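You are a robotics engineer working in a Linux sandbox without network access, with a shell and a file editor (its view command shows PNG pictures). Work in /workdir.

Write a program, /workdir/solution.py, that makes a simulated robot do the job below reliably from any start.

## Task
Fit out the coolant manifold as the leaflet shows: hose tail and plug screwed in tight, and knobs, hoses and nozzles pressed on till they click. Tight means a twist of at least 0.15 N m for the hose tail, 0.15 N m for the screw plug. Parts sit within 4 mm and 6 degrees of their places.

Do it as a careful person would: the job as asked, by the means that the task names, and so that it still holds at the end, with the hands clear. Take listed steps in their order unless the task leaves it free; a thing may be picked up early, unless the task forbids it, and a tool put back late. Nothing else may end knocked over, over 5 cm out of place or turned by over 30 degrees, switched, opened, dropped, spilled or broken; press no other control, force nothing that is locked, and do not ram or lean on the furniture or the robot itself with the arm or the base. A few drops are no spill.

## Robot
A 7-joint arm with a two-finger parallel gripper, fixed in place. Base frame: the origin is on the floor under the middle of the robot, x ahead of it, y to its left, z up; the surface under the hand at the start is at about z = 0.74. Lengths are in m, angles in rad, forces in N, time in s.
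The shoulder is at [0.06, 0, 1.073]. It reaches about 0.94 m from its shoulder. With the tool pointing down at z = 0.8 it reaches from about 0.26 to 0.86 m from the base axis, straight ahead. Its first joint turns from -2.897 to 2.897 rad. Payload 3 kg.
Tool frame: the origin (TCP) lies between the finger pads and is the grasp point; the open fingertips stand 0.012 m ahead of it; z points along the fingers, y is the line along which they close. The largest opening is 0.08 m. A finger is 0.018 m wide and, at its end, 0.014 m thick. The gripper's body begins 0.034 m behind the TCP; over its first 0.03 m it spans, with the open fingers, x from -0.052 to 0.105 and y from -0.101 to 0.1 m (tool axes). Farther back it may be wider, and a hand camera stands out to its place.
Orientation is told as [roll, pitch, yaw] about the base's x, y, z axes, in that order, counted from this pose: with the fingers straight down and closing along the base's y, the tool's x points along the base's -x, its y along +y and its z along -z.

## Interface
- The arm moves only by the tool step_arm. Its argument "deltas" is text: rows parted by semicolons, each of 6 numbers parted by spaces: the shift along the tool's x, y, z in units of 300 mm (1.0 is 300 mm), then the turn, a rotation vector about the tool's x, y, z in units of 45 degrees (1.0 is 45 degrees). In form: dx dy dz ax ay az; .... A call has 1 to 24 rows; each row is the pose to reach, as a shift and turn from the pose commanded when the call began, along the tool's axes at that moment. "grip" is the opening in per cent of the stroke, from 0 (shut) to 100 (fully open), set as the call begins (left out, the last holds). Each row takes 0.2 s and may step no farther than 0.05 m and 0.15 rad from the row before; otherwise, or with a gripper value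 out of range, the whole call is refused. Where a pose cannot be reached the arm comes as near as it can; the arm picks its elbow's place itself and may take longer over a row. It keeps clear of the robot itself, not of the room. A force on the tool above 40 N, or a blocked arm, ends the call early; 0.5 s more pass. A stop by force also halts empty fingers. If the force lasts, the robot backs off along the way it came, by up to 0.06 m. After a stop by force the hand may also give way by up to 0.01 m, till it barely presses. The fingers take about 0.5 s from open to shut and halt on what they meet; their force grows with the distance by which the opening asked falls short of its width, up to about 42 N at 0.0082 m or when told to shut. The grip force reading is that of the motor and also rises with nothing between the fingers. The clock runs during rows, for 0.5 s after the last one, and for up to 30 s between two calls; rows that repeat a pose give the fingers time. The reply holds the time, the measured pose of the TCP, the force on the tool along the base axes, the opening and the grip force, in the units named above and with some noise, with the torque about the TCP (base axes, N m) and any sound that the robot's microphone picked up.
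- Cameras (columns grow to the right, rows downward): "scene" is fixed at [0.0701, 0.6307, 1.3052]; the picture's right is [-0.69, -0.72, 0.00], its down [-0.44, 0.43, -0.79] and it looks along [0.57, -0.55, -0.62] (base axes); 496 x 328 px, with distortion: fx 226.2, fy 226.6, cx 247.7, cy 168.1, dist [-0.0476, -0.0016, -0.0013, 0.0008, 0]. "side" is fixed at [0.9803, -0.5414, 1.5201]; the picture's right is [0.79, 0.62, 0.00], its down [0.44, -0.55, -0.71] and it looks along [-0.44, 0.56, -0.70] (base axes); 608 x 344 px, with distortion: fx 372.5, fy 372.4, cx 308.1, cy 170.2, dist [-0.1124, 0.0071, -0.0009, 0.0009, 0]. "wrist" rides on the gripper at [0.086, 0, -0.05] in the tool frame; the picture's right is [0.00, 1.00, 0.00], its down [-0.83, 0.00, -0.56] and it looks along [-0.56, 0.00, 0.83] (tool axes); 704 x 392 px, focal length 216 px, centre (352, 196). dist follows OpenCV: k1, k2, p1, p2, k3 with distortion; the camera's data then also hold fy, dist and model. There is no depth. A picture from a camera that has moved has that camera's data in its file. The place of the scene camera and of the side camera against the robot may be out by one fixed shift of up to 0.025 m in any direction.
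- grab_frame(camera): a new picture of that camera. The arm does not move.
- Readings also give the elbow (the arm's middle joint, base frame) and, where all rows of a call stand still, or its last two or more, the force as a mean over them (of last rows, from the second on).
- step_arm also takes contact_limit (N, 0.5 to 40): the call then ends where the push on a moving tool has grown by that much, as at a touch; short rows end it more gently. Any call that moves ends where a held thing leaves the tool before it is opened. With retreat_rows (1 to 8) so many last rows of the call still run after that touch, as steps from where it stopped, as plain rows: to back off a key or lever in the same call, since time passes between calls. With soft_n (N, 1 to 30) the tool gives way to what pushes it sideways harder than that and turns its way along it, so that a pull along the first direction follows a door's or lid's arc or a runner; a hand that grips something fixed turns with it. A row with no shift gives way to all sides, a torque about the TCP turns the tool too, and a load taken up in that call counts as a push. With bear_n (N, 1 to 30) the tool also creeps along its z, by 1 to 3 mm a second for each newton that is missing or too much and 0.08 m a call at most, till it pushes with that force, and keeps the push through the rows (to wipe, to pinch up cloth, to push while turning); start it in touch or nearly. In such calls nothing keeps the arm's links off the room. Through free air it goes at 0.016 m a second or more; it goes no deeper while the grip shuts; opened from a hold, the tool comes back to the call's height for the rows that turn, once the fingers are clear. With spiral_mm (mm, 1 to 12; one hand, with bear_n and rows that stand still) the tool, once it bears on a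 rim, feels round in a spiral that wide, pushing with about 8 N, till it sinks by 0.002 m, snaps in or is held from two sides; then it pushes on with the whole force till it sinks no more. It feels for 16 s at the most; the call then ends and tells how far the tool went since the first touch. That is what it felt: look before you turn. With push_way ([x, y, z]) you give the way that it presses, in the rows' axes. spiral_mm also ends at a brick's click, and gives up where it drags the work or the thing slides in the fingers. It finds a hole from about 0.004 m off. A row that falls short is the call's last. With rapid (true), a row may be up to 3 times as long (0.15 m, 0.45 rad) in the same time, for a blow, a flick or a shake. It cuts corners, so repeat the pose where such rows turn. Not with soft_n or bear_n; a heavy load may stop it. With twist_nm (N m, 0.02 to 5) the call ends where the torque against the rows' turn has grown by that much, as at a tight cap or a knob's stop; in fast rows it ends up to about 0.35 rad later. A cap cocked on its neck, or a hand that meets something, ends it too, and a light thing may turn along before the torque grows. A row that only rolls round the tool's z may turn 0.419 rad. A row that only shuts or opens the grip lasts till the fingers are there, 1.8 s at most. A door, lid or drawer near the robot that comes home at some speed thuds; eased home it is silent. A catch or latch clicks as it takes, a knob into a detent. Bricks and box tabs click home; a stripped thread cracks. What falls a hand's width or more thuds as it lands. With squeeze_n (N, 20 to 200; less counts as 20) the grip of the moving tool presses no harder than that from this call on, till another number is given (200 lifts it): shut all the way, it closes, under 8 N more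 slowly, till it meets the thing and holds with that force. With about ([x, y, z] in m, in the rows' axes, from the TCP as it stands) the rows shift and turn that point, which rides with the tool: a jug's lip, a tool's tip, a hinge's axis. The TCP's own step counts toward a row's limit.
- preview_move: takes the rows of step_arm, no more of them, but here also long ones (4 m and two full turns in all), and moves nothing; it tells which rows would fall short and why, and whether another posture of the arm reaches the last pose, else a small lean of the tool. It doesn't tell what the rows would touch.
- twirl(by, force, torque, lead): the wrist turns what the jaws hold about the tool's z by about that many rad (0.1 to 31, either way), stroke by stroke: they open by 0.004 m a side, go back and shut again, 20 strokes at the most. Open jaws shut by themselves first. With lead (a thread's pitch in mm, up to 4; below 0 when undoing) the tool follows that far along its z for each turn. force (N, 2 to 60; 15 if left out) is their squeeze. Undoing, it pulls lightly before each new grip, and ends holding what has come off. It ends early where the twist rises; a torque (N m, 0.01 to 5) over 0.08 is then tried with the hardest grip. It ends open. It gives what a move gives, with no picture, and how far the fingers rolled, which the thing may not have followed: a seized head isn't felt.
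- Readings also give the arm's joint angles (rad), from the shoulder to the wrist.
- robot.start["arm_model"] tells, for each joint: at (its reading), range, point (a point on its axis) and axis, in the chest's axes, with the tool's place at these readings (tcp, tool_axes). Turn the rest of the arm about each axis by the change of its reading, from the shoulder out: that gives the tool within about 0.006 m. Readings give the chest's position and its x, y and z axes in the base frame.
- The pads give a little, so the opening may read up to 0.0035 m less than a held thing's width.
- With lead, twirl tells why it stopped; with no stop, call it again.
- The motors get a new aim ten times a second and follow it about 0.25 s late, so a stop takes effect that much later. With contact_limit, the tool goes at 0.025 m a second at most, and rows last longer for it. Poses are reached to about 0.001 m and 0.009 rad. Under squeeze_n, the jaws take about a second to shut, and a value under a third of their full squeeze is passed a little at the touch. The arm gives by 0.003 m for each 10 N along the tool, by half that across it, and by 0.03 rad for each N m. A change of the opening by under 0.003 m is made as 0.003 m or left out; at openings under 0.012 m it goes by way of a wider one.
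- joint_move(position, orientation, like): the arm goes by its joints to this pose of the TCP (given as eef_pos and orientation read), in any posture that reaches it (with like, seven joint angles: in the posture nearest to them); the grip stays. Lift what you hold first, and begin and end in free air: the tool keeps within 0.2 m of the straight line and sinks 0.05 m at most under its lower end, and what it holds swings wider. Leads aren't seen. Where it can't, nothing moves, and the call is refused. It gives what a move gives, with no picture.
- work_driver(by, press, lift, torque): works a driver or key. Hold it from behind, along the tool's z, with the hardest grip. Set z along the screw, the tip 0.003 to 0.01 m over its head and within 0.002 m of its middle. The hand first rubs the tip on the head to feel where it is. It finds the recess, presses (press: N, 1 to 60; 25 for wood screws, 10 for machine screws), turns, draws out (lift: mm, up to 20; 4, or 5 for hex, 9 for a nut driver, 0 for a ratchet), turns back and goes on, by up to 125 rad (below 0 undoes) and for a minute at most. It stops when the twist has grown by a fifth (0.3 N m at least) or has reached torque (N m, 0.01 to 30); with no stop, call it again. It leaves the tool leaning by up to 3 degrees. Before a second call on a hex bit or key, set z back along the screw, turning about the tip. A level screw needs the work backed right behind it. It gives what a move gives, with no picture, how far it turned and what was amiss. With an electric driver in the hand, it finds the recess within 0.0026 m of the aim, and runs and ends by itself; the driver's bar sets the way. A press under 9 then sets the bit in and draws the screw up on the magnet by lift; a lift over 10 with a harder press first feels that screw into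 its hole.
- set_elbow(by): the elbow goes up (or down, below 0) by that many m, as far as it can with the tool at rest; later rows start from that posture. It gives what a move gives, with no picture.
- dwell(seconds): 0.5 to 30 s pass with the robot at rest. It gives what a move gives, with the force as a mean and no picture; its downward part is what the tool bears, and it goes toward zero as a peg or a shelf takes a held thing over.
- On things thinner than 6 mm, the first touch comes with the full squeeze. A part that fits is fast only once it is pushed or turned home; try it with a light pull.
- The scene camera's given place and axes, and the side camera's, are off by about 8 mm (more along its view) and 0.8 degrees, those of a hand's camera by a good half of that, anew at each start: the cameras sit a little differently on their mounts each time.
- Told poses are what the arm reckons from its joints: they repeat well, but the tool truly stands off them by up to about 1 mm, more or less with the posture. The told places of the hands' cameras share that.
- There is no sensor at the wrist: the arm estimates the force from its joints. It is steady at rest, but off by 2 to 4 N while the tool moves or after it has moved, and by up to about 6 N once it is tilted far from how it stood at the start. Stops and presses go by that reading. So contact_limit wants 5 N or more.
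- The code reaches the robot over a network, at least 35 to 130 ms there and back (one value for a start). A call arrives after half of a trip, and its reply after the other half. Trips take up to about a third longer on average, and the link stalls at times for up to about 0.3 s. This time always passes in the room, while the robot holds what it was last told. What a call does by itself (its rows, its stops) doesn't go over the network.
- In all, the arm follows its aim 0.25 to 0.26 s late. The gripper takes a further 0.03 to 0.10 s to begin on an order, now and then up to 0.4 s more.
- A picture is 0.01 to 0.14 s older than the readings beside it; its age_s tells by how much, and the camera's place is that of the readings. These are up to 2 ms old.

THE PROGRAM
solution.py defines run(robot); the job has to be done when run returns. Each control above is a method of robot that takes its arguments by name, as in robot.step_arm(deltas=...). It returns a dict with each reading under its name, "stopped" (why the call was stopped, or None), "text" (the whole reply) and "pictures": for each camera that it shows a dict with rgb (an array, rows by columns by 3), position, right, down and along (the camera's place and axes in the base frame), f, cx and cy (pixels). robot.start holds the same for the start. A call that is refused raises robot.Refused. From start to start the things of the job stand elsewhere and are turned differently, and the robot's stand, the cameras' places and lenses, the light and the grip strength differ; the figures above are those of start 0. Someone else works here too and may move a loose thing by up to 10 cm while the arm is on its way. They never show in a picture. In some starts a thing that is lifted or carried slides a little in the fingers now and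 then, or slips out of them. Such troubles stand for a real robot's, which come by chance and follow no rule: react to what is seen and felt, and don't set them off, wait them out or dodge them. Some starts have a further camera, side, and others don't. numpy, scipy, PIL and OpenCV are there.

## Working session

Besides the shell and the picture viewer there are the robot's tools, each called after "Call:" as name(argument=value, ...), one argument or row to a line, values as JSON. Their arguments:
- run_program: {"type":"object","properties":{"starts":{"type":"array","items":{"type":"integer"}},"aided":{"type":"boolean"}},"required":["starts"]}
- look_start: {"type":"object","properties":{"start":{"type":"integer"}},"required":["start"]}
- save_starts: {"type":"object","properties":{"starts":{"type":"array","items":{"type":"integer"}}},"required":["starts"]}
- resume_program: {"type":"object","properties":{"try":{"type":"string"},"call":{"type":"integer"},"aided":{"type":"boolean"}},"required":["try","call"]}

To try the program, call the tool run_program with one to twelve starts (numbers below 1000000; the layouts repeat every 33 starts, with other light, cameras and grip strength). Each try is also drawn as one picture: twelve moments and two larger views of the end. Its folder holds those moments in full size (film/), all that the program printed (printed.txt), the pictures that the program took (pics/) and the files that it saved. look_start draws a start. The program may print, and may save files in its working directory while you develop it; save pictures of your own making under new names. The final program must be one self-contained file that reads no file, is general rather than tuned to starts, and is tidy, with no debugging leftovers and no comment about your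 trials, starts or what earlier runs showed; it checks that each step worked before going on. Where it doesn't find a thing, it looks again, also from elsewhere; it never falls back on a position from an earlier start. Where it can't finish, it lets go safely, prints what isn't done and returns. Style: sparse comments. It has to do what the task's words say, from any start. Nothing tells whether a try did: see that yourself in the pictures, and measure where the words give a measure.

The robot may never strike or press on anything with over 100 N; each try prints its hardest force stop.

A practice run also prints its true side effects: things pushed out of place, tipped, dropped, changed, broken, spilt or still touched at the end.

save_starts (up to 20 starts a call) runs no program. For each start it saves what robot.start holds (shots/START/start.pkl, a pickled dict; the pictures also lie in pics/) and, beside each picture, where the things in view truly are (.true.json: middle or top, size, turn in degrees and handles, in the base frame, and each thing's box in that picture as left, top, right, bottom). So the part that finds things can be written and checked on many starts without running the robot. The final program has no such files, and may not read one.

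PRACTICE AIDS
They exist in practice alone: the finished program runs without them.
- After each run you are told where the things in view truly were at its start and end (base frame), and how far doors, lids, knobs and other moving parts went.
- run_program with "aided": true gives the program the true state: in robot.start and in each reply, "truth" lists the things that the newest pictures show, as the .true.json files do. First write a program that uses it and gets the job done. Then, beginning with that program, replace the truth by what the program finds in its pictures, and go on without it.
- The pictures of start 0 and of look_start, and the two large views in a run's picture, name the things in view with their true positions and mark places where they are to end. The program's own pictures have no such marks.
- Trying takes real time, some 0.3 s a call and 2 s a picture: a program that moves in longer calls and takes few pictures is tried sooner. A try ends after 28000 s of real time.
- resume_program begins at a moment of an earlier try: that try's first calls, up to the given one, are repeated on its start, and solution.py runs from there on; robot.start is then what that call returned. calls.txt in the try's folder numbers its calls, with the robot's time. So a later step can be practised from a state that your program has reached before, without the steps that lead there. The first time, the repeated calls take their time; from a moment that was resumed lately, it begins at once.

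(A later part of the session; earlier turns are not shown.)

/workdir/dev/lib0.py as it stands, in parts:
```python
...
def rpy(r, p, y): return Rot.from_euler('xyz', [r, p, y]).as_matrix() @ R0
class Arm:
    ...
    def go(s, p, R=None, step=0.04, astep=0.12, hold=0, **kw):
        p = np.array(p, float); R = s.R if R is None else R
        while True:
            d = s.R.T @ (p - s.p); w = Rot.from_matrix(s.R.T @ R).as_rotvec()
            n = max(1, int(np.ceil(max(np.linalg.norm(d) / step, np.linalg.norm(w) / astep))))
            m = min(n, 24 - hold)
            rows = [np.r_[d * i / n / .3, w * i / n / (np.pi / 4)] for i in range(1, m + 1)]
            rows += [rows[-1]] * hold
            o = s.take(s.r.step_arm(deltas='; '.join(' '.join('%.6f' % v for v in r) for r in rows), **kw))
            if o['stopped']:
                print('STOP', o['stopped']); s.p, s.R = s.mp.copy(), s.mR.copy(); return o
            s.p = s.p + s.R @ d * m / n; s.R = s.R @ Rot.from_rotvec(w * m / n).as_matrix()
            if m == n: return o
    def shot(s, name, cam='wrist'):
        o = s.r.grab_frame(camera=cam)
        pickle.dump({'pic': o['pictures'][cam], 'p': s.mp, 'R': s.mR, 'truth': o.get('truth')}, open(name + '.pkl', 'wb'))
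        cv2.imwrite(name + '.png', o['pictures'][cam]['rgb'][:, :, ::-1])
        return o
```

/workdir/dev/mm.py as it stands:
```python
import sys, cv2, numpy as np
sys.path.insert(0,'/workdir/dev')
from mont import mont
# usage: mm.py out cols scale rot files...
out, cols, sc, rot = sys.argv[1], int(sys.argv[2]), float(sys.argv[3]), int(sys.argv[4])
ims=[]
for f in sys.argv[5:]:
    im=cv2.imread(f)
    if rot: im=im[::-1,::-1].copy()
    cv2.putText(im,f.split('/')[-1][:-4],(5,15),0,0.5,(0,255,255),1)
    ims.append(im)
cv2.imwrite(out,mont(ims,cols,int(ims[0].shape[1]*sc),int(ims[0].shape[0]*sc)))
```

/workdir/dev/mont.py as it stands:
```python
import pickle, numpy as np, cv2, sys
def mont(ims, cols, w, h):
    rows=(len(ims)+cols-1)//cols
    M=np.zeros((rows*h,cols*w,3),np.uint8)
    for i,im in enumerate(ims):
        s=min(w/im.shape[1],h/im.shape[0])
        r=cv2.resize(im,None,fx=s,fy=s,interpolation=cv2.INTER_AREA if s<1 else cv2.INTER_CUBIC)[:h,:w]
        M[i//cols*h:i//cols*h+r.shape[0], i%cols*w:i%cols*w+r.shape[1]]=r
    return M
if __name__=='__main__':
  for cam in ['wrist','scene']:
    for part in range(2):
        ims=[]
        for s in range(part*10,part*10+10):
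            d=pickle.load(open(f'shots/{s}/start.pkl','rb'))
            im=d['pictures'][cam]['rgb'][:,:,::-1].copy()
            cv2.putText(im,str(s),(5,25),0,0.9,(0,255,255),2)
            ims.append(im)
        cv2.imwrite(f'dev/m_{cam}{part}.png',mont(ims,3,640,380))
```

View /workdir/dev/a.png

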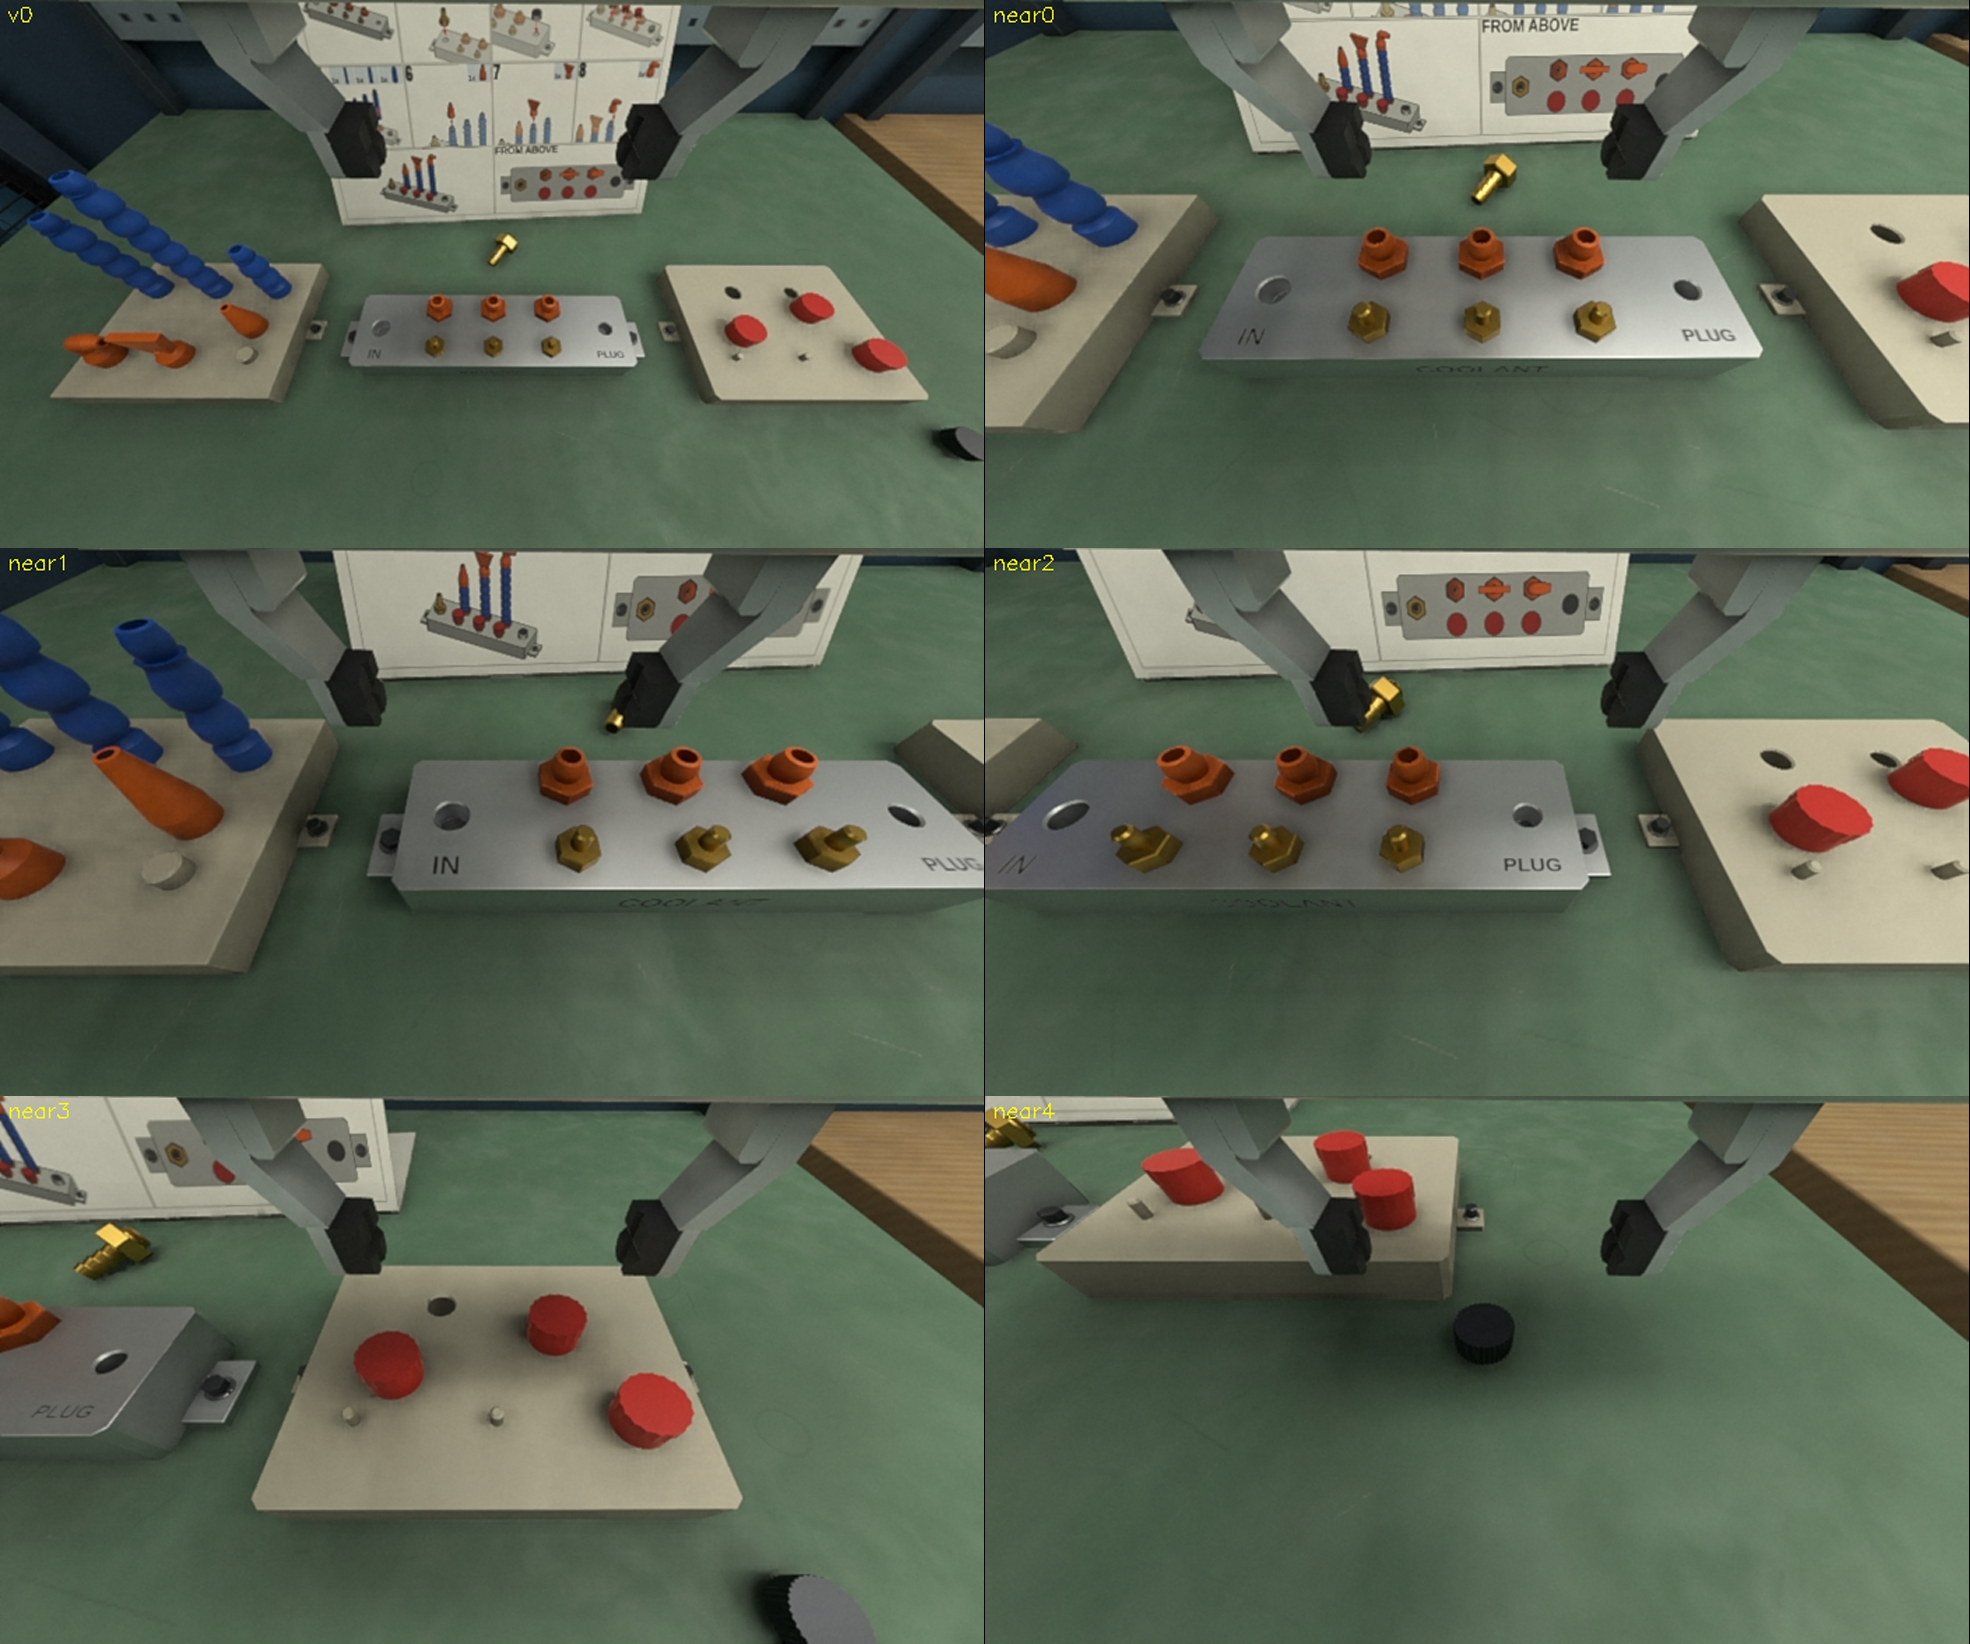

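View /workdir/dev/b.png

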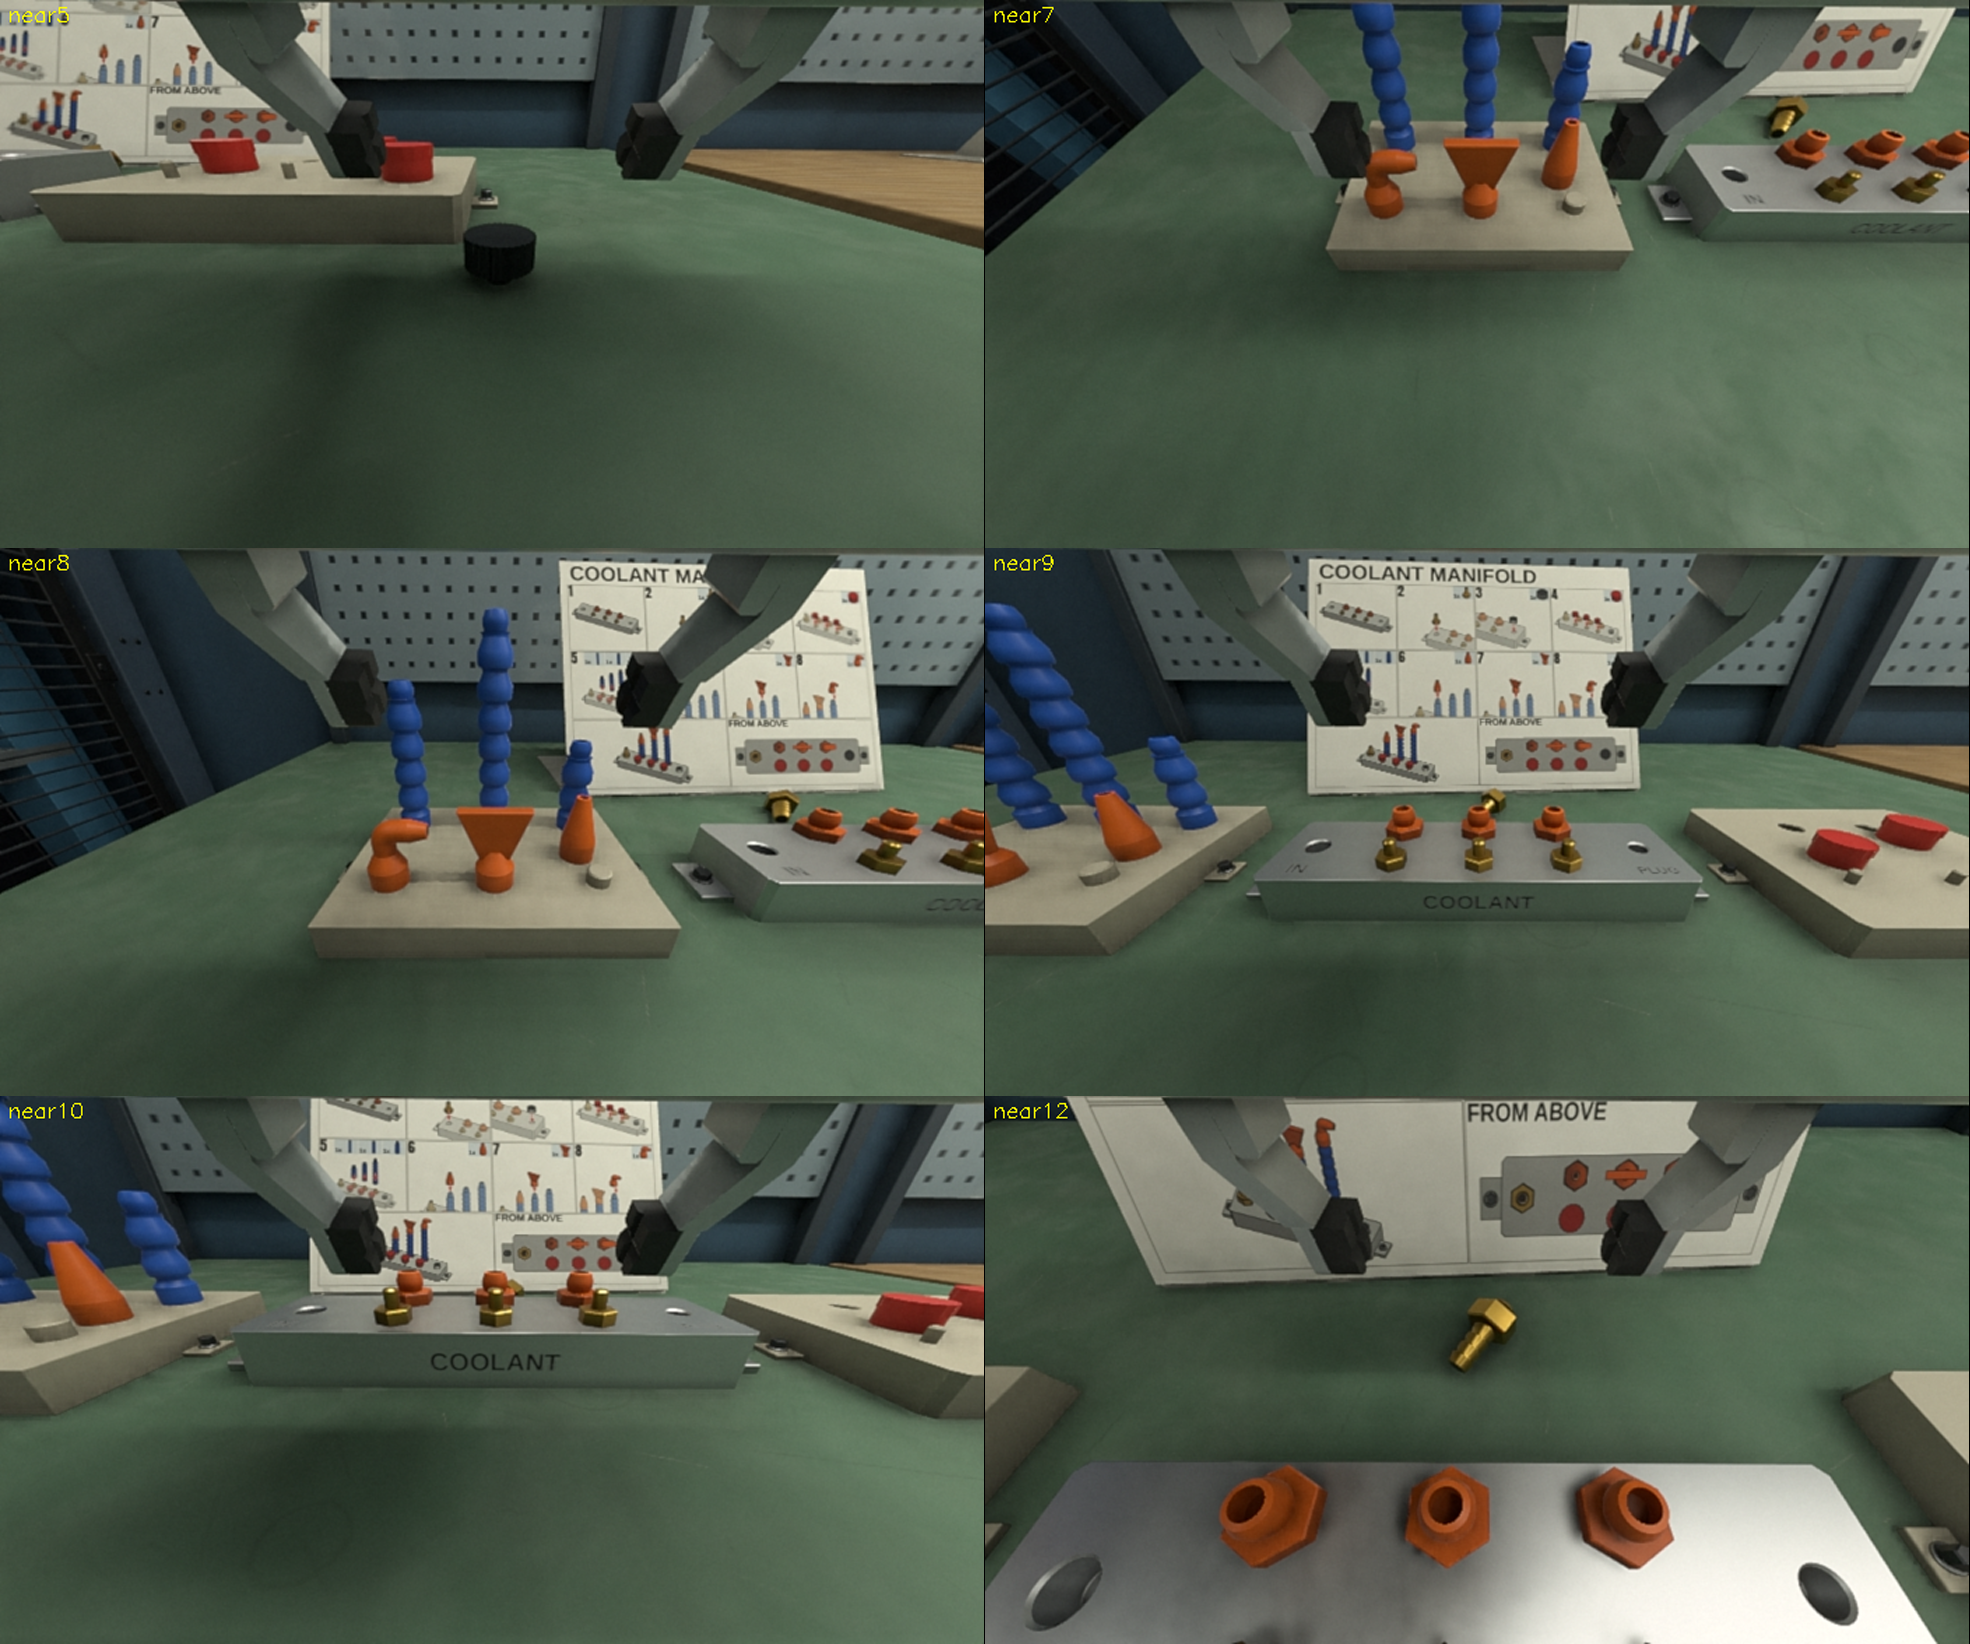

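```bash
cd /workdir; cat dev/lib0.py > solution.py; cat >> solution.py <<'E'
def run(robot):
    a = Arm(robot)
    a.go([0.50, 0, 0.92], rpy(0, 0, 0), grip=30)
    for deg in [0, 30, 40, 50, 55, 60, 65, 70, 80, -20, -30, -40, -50, -60]:
        x = 0.42 if deg > 0 else 0.56
        t = np.radians(deg)
        R = rpy(0, t, np.pi/2) if deg>0 else rpy(0,t,0)
        a.go([0.48, 0, 0.90], R)
        a.go([0.48, 0, 0.80 if deg>-35 else 0.85], R, hold=2)
        o = a.go([0.48, 0, 0.735], R, step=0.006, contact_limit=5)
        print(deg, o['eef_pos'], o['orientation'], o['ft_force'], o['ft_torque'], o['joint angles'])
        if deg in (0, 50, -40):
            a.shot('side%d' % deg, 'side'); a.shot('scene%d' % deg, 'scene'); a.shot('wr%d' % deg)
        a.go([0.48, 0, 0.90], R)
    a.go([0.55, 0, 0.9], rpy(0,0,0), grip=100)
    k = 0
    views = [([0.60,0,0.84],(0,0,0)),([0.66,0,0.83],(0,0,0)),([0.70,0,0.83],(0,0,0)),([0.70,0,0.87],(0,0.4,0)),([0.66,0,0.85],(0,0,0.8)),([0.66,0,0.85],(0,0,1.57)),([0.66,0,0.85],(0,0,2.4)),([0.64,0,0.85],(0,0,3.1)),([0.66,0,0.85],(0,0,1.57)),([0.66,0,0.85],(0,0,0)),([0.66,-0.03,0.85],(0,0,-0.8)),([0.66,-0.03,0.85],(0,0,-1.57)),([0.64,0,0.86],(0.4,0,0)),([0.64,0,0.86],(-0.4,0,0)),([0.64,0,0.85],(0,-0.6,0)),([0.64,0.05,0.83],(0,-0.6,0)),([0.64,-0.05,0.83],(0,-0.6,0)),
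      ([0.60,0.0,0.9],(0,0,0)),([0.60,0.3,0.88],(0,0,0)),([0.61,0.3,0.85],(0,-0.7,0)),([0.61,0.35,0.85],(0,-0.7,0)),([0.62,0.24,0.85],(0,-0.7,0)),([0.65,0.3,0.90],(0,-0.7,0)),([0.65,0.3,0.96],(0,-0.7,0)),([0.62,0.3,0.98],(0,0,0)),([0.70,0.3,0.96],(0,0,0)),([0.63,0.3,0.97],(0,0,1.57)),([0.60,0.3,0.89],(0,0,1.57)),([0.6,0.3,0.97],(0,0,1.57)),([0.6,0.33,0.97],(0,0,-1.3)),([0.58,0.33,0.89],(0,0,-1.3)),([0.56,0.3,0.97],(0,0,0)),
      ([0.6,-0.3,0.9],(0,0,0)),([0.63,-0.365,0.81],(0,0,0)),([0.63,-0.365,0.83],(0,-0.6,0)),([0.56,-0.414,0.81],(0,-0.6,0)),([0.55,-0.414,0.77],(0,0,0)),([0.55,-0.414,0.81],(0,0,1.57)),([0.6,-0.3,0.9],(0,0,0)),
      ([0.75,-0.011,0.87],(0,0,0)),([0.765,-0.011,0.80],(0,0,0)),([0.74,-0.011,0.85],(0,0,0.94)),([0.75,-0.011,0.82],(0,0,0.94)),([0.74,-0.011,0.85],(0,0,0)),([0.75,-0.011,0.82],(0,0,-0.63))]
    for i,(p,r) in enumerate(views):
        o=a.go(p, rpy(*r), hold=2); 
        a.shot('w%02d' % i)
    a.go([0.6,0,0.95], rpy(0,0,0))
    a.go([0.5,0,0.9], rpy(0,0,0))
    for g in [100,75,50,37,25,10,0]:
        o=a.go(a.p, hold=4, grip=g); print(g,o['finger_gap'],o['grip_force']); a.shot('f%03d'%g)
E
```

```text
(no output)
```

Call:
run_program(
  starts=[0],
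  aided=true,
)

```text
start 0: the program ran to its end; ended at 224 s after 174 calls; force stops 2, the hardest at 40 N; side effects: none; picture: runs/004_start0/film.png
truly, at the start (base frame, m): hose tail middle [0.774, -0.011, 0.751], turned -126.0 degrees; screw plug middle [0.559, -0.414, 0.749], turned 88.0 degrees; tap knob middle [0.655, -0.25, 0.773], turned -91.0 degrees; tap knob middle [0.681, -0.331, 0.773], turned -89.0 degrees; tap knob middle [0.631, -0.365, 0.773], turned -90.0 degrees; short hose middle [0.705, 0.235, 0.8], turned -90.0 degrees; medium hose middle [0.705, 0.365, 0.82], turned -90.0 degrees; long hose middle [0.705, 0.3, 0.84], turned -90.0 degrees; round nozzle middle [0.66, 0.242, 0.787], turned -101.0 degrees; flat nozzle middle [0.631, 0.3, 0.789], turned -90.0 degrees; bent nozzle middle [0.631, 0.358, 0.786], turned -90.0 degrees
truly, at the end (base frame, m): hose tail middle [0.774, -0.011, 0.751], turned -126.0 degrees; screw plug middle [0.559, -0.414, 0.749], turned 88.0 degrees; tap knob middle [0.655, -0.25, 0.773], turned -91.0 degrees; tap knob middle [0.681, -0.331, 0.773], turned -89.0 degrees; tap knob middle [0.631, -0.365, 0.773], turned -90.0 degrees; short hose middle [0.705, 0.235, 0.8], turned -90.0 degrees; medium hose middle [0.705, 0.365, 0.82], turned -90.0 degrees; long hose middle [0.705, 0.3, 0.84], turned -90.0 degrees; round nozzle middle [0.66, 0.242, 0.787], turned -101.0 degrees; flat nozzle middle [0.631, 0.3, 0.789], turned -90.0 degrees; bent nozzle middle [0.631, 0.358, 0.786], turned -90.0 degrees
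, 1.571] [-0.7, -0.2, 4.2] [0.02, -0.04, 0.1] [0.155, 0.536, 0.103, 2.353, -1.169, 1.005, -0.279]
STOP stopped in row 9: the force on the tool changed by as much as was asked; the commanded pose now lies on the row's line, as far along as the tool got
55 [0.48, -0.0004, 0.7573] [0.002, 0.953, 1.573] [1.3, -1.1, 2.2] [0.01, 0.1, 0.06] [0.183, 0.562, 0.106, 2.327, -1.168, 1.091, -0.262]
STOP stopped in row 8: the force on the tool changed by as much as was asked; the commanded pose now lies on the row's line, as far along as the tool got
60 [0.4803, -0.0005, 0.7635] [-0.002, 1.052, 1.566] [-1.0, -0.9, 6.3] [0.22, -0.08, 0.25] [0.22, 0.592, 0.11, 2.293, -1.157, 1.204, -0.243]
STOP stopped in row 7: the force on the tool changed by as much as was asked; the commanded pose now lies on the row's line, as far along as the tool got
65 [0.4802, -0.0005, 0.7685] [-0.003, 1.131, 1.571] [-2.8, 4.2, 9.9] [0.35, 0.09, 0.24] [0.251, 0.616, 0.108, 2.271, -1.159, 1.285, -0.23]
STOP stopped in row 6: the force on the tool changed by as much as was asked; the commanded pose now lies on the row's line, as far along as the tool got
70 [0.4799, 0.0007, 0.7739] [0.002, 1.22, 1.573] [-0.4, -1.5, 7.0] [0.23, -0.06, 0.08] [0.288, 0.649, 0.105, 2.238, -1.147, 1.379, -0.222]
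STOP stopped in row 4: the force on the tool changed by as much as was asked; the commanded pose now lies on the row's line, as far along as the tool got
80 [0.4799, 0.0003, 0.7842] [0.019, 1.4, 1.586] [0.8, 0.5, 4.2] [-0.09, -0.04, 0.03] [0.349, 0.723, 0.091, 2.173, -1.14, 1.557, -0.206]
STOP stopped in row 9: the force on the tool changed by as much as was asked; the commanded pose now lies on the row's line, as far along as the tool got
-20 [0.4795, -0.0007, 0.7555] [-0.002, -0.357, 0.002] [-1.7, -2.3, 4.7] [0.33, 0.18, 0.31] [0.119, 0.511, -0.147, 2.744, -0.154, -0.469, 0.152]
-30 [0.4819, 0.0005, 0.8131] [0.0, -0.502, 0.002] [0.5, -1.7, -0.2] [0.11, 0.07, 0.17] [-0.009, 0.354, 0.01, 2.85, 0.003, -0.567, -0.005]
-40 [0.4838, 0.0005, 0.9014] [0.002, -0.67, 0.0] [1.3, -2.6, -0.3] [0.16, 0.14, 0.19] [-0.051, 0.07, 0.051, 2.967, 0.002, -0.565, -0.003]
-50 [0.4861, 0.0005, 0.9772] [0.002, -0.841, 0.0] [1.8, -2.4, 1.5] [0.24, 0.34, 0.25] [-0.003, -0.157, 0.003, 3.032, -0.005, -0.574, 0.003]
-60 [0.4902, -0.0001, 1.0542] [0.007, -1.009, -0.005] [1.6, -0.9, 1.3] [0.0, 0.33, 0.11] [-0.494, -0.391, 0.356, 3.03, -0.393, -0.578, 0.365]
100 0.08 0.1
75 0.06 0.0
50 0.04 0.0
37 0.03 0.1
25 0.02 0.0
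10 0.0077 0.1
0 0.0 32.2
```

```bash
cd /workdir/runs/004_start0; grep -v "^STOP stopped in row .*: the force on the tool changed" printed.txt | head -30; python3 ../../dev/mm.py ../../dev/a.png 2 1.5 0 side50.png scene50.png side0.png wr0.png
```

```text
STOP stopped in row 10: the force on the tool passed its limit at 40 N (the readings are from after the stop); the commanded pose is now the measured one
0 [0.4803, 0.0001, 0.7529] [0.0, 0.0, 0.0] [0.1, -0.7, -0.6] [0.12, -0.06, 0.1] [-0.016, 0.408, 0.009, 2.604, -0.031, 0.129, 0.023]
STOP stopped in row 9: the force on the tool passed its limit at 40 N (the readings are from after the stop); the commanded pose is now the measured one
30 [0.4797, 0.0003, 0.7564] [-0.002, 0.522, 1.567] [0.4, -0.2, 1.4] [-0.01, -0.04, 0.05] [0.068, 0.429, 0.023, 2.459, -1.098, 0.604, -0.452]
40 [0.4803, -0.0003, 0.7558] [0.004, 0.7, 1.574] [-0.9, -0.7, 3.6] [0.01, -0.08, 0.16] [0.105, 0.473, 0.072, 2.407, -1.145, 0.81, -0.356]
50 [0.4801, 0.0004, 0.7554] [-0.002, 0.874, 1.571] [-0.7, -0.2, 4.2] [0.02, -0.04, 0.1] [0.155, 0.536, 0.103, 2.353, -1.169, 1.005, -0.279]
55 [0.48, -0.0004, 0.7573] [0.002, 0.953, 1.573] [1.3, -1.1, 2.2] [0.01, 0.1, 0.06] [0.183, 0.562, 0.106, 2.327, -1.168, 1.091, -0.262]
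60 [0.4803, -0.0005, 0.7635] [-0.002, 1.052, 1.566] [-1.0, -0.9, 6.3] [0.22, -0.08, 0.25] [0.22, 0.592, 0.11, 2.293, -1.157, 1.204, -0.243]
65 [0.4802, -0.0005, 0.7685] [-0.003, 1.131, 1.571] [-2.8, 4.2, 9.9] [0.35, 0.09, 0.24] [0.251, 0.616, 0.108, 2.271, -1.159, 1.285, -0.23]
70 [0.4799, 0.0007, 0.7739] [0.002, 1.22, 1.573] [-0.4, -1.5, 7.0] [0.23, -0.06, 0.08] [0.288, 0.649, 0.105, 2.238, -1.147, 1.379, -0.222]
80 [0.4799, 0.0003, 0.7842] [0.019, 1.4, 1.586] [0.8, 0.5, 4.2] [-0.09, -0.04, 0.03] [0.349, 0.723, 0.091, 2.173, -1.14, 1.557, -0.206]
-20 [0.4795, -0.0007, 0.7555] [-0.002, -0.357, 0.002] [-1.7, -2.3, 4.7] [0.33, 0.18, 0.31] [0.119, 0.511, -0.147, 2.744, -0.154, -0.469, 0.152]
-30 [0.4819, 0.0005, 0.8131] [0.0, -0.502, 0.002] [0.5, -1.7, -0.2] [0.11, 0.07, 0.17] [-0.009, 0.354, 0.01, 2.85, 0.003, -0.567, -0.005]
-40 [0.4838, 0.0005, 0.9014] [0.002, -0.67, 0.0] [1.3, -2.6, -0.3] [0.16, 0.14, 0.19] [-0.051, 0.07, 0.051, 2.967, 0.002, -0.565, -0.003]
-50 [0.4861, 0.0005, 0.9772] [0.002, -0.841, 0.0] [1.8, -2.4, 1.5] [0.24, 0.34, 0.25] [-0.003, -0.157, 0.003, 3.032, -0.005, -0.574, 0.003]
-60 [0.4902, -0.0001, 1.0542] [0.007, -1.009, -0.005] [1.6, -0.9, 1.3] [0.0, 0.33, 0.11] [-0.494, -0.391, 0.356, 3.03, -0.393, -0.578, 0.365]
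100 0.08 0.1
75 0.06 0.0
50 0.04 0.0
37 0.03 0.1
25 0.02 0.0
10 0.0077 0.1
0 0.0 32.2
```

View /workdir/dev/a.png

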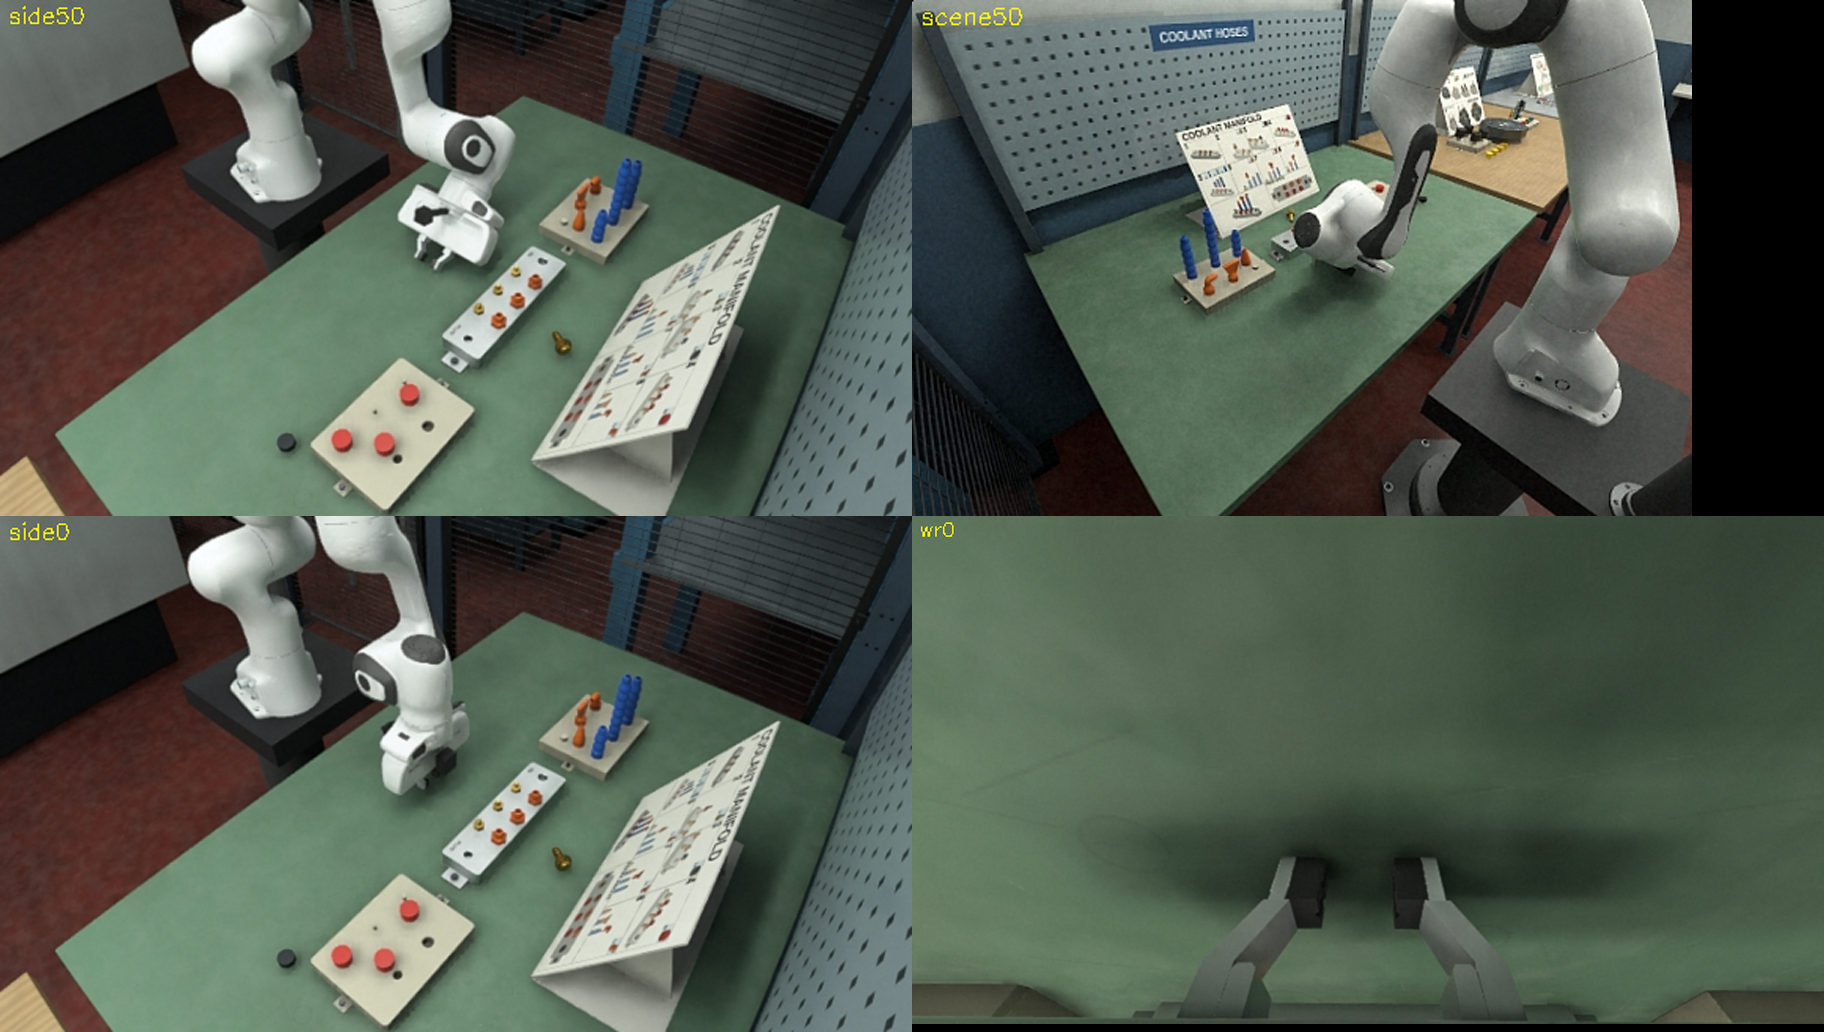

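```bash
cd /workdir/runs/004_start0; cat > ../../dev/crop.py <<'E'
import sys, cv2, numpy as np
# crop.py out scale  file:x0:y0:x1:y1 ...   (coordinates in the picture turned by 180 degrees)
out, sc = sys.argv[1], float(sys.argv[2]); ims=[]
for a in sys.argv[3:]:
    f,*b=a.split(':'); im=cv2.imread(f)[::-1,::-1]
    x0,y0,x1,y1=map(int,b)
    ims.append(cv2.resize(im[y0:y1,x0:x1],None,fx=sc,fy=sc,interpolation=cv2.INTER_CUBIC))
W=1800; rows=[]; cur=[]; w=0
for im in ims:
    if w+im.shape[1]>W and cur: rows.append(cur); cur=[]; w=0
    cur.append(im); w+=im.shape[1]+4
rows.append(cur)
W=max(sum(i.shape[1]+4 for i in r) for r in rows)
M=np.zeros((sum(max(i.shape[0] for i in r)+4 for r in rows),W,3),np.uint8); y=0
for r in rows:
    x=0
    for i in r: M[y:y+i.shape[0],x:x+i.shape[1]]=i; x+=i.shape[1]+4
    y+=max(i.shape[0] for i in r)+4
cv2.imwrite(out,M)
E
python3 ../../dev/mm.py ../../dev/a.png 3 0.9 1 w14.png w19.png w20.png w21.png w22.png w23.png w27.png w30.png w33.png w35.png w40.png w42.png
```

```text
(no output)
```

View /workdir/dev/a.png

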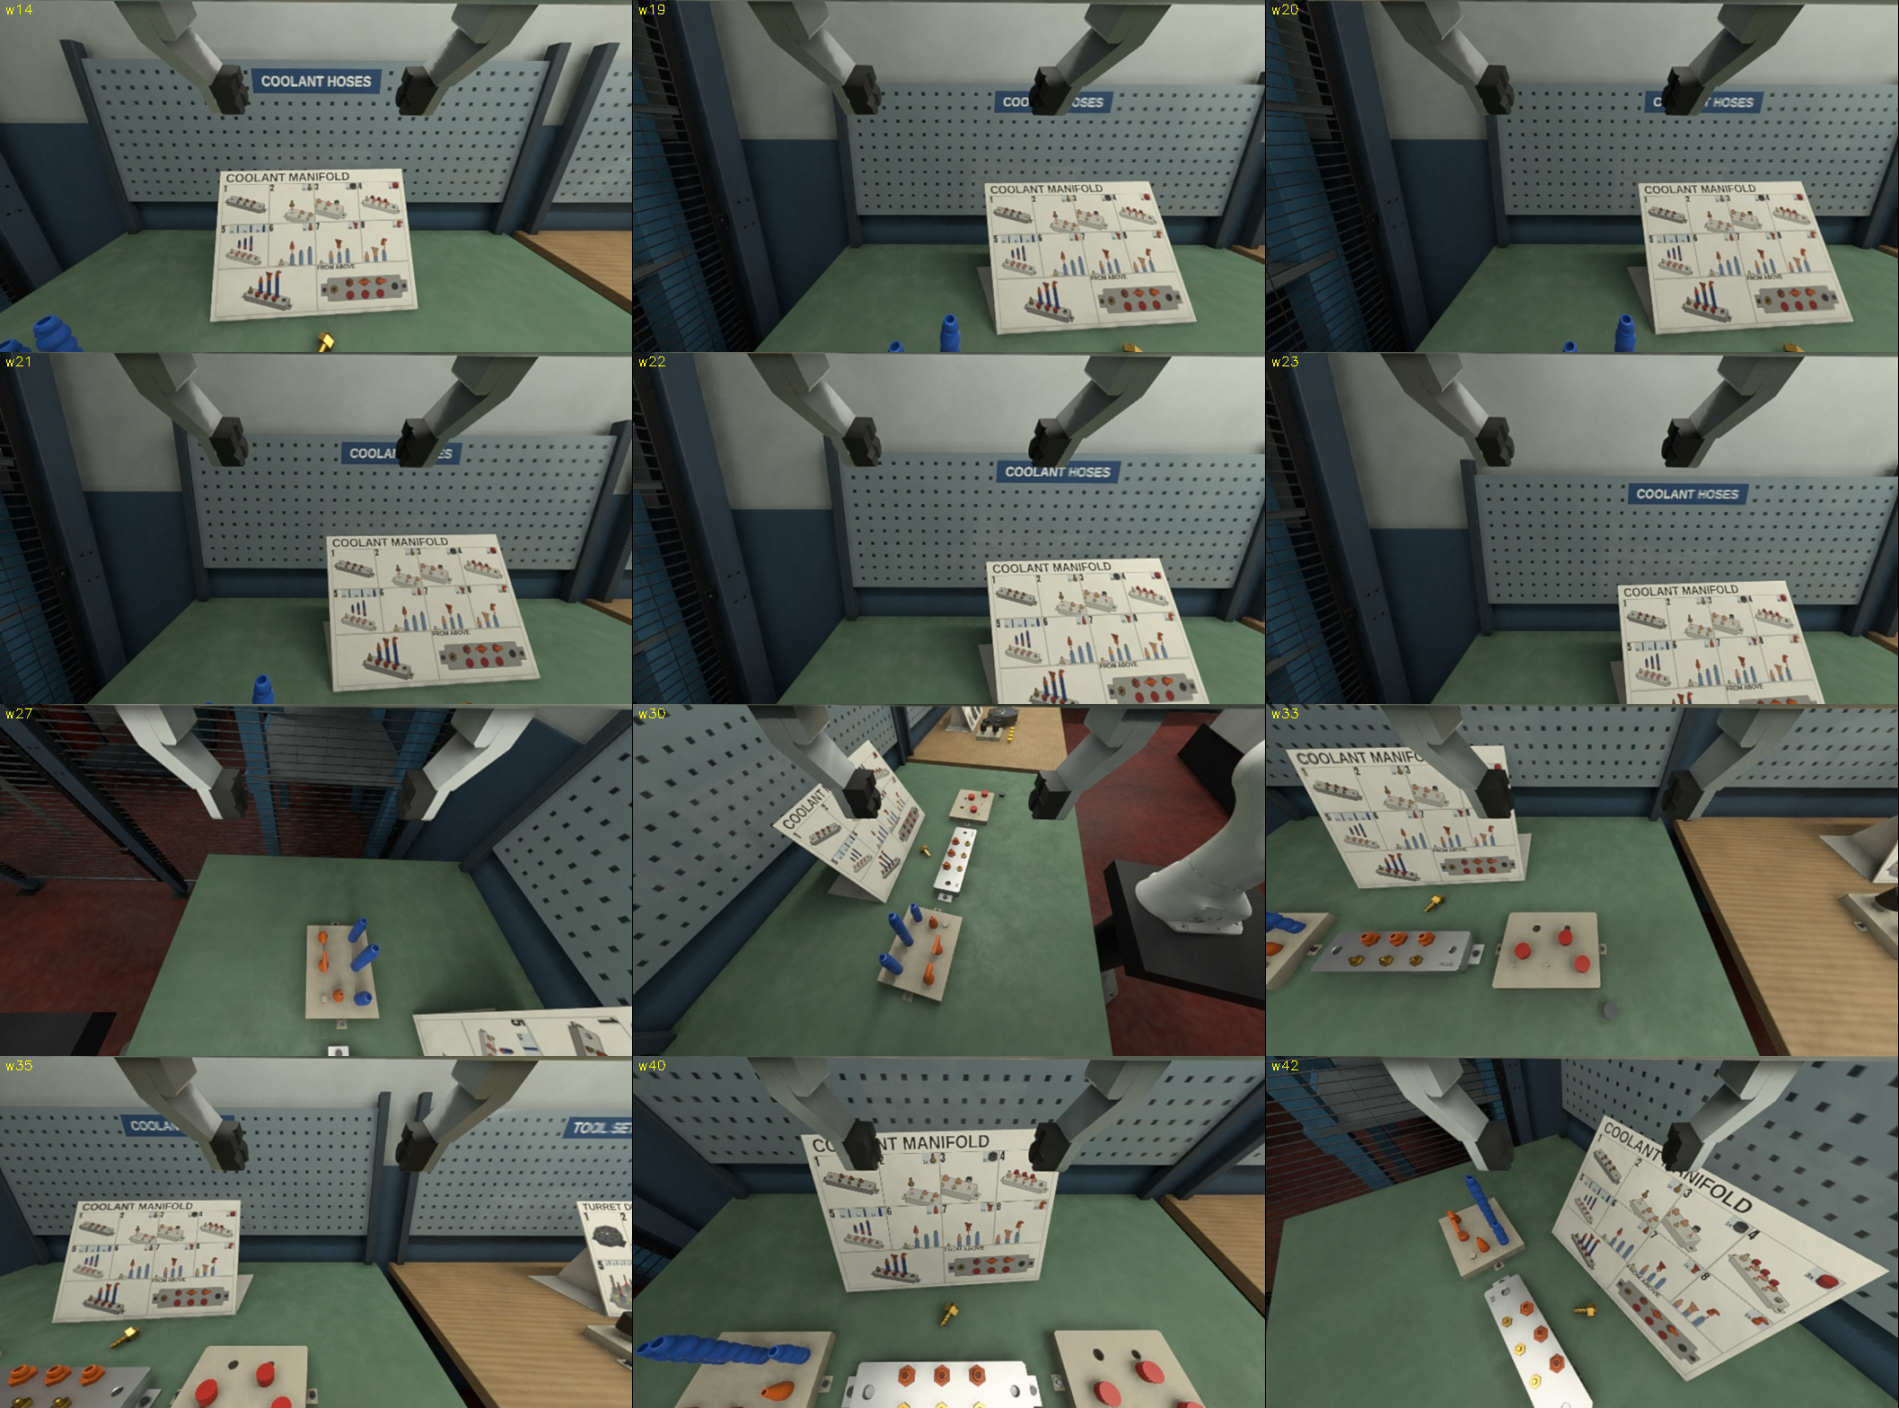

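```bash
cd /workdir; python3 - <<'E'
s=open('dev/lib0.py').read()
s=s.replace("        while True:\n","        while True:\n            s.p, s.R = s.mp.copy(), s.mR.copy()\n")
s=s.replace("            if m == n: return o\n","            if m == n:\n                if np.linalg.norm(s.mp-p)>0.002: print('SHORT', p, s.mp, o['text'][:300])\n                s.p, s.R = p, R\n                return o\n")
open('dev/lib0.py','w').write(s)
E
cat dev/lib0.py > solution.py; cat >> solution.py <<'E'
def run(robot):
    a = Arm(robot)
    T={t['name']:np.array(t['centre']) for t in robot.start['truth']}
    px,py,_=T['screw plug']; tx,ty,_=T['hose tail']
    a.go([0.55, 0, 0.9], rpy(0,0,0), grip=100)
    views = [([0.60,0,0.84],(0,0,0)),([0.66,0,0.83],(0,0,0)),([0.70,0,0.83],(0,0,0)),([0.70,0,0.87],(0,0.4,0)),([0.66,0,0.85],(0,0,0.8)),([0.66,0,0.85],(0,0,1.57)),([0.66,0,0.85],(0,0,2.4)),([0.64,0,0.85],(0,0,3.1)),([0.66,0,0.85],(0,0,1.57)),([0.66,0,0.85],(0,0,0)),([0.66,-0.03,0.85],(0,0,-0.8)),([0.66,-0.03,0.85],(0,0,-1.57)),([0.64,0,0.86],(0.4,0,0)),([0.64,0,0.86],(-0.4,0,0)),([0.66,0,0.85],(0,-0.6,0)),([0.66,0.05,0.83],(0,-0.6,0)),([0.66,-0.05,0.83],(0,-0.6,0)),
      ([0.60,0.0,0.9],(0,0,0)),([0.60,0.3,0.88],(0,0,0)),([0.61,0.3,0.85],(0,-0.7,0)),([0.61,0.35,0.85],(0,-0.7,0)),([0.61,0.24,0.85],(0,-0.7,0)),([0.65,0.3,0.90],(0,-0.7,0)),([0.65,0.3,0.96],(0,-0.7,0)),([0.62,0.3,0.98],(0,0,0)),([0.70,0.3,0.96],(0,0,0)),([0.63,0.3,0.97],(0,0,1.57)),([0.56,0.3,0.89],(0,0,1.57)),([0.56,0.3,0.97],(0,0,1.57)),([0.56,0.33,0.97],(0,0,-1.3)),([0.56,0.33,0.89],(0,0,-1.3)),([0.56,0.3,0.97],(0,0,0)),
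      ([0.6,-0.3,0.9],(0,0,0)),([0.63,-0.365,0.81],(0,0,0)),([0.63,-0.365,0.84],(0,-0.6,0)),([px,py,0.81],(0,-0.6,0)),([px-.01,py,0.78],(0,0,0)),([px,py,0.81],(0,0,1.57)),([0.6,-0.3,0.9],(0,0,0)),
      ([tx-.025,ty,0.87],(0,0,0)),([tx-.01,ty,0.81],(0,0,0)),([tx-.03,ty,0.85],(0,0,0.94)),([tx-.025,ty,0.82],(0,0,0.94)),([tx-.03,ty,0.85],(0,0,0)),([tx-.025,ty,0.82],(0,0,-0.63))]
    for i,(p,r) in enumerate(views):
        o=a.go(p, rpy(*r), hold=2); 
        a.shot('w%02d' % i)
    a.go([0.6,0,0.95], rpy(0,0,0))
    a.go([0.5,0,0.9], rpy(0,0,0))
    for g in [100,75,50,37,25,0]:
        o=a.go(a.p, hold=4, grip=g); print(g,o['finger_gap'],o['grip_force']); a.shot('f%03d'%g)
    for deg in [-20, -25, -30, -35, -40, -50, -60]:
        t = np.radians(deg)
        R = rpy(0, t, np.pi/2)
        a.go([0.48, 0, 0.88], R)
        z=0.74+max(0.016,0.105*np.sin(-t)-0.034*np.cos(t))
        a.go([0.48, 0, z+0.015], R, hold=2)
        o = a.go([0.48, 0, z-0.03], R, step=0.002, contact_limit=5)
        print(deg, z, o['eef_pos'], o['orientation'], o['ft_force'], o['ft_torque'], o['joint angles'])
        a.go([0.48, 0, 0.88], R)
E
```

```text
(no output)
```

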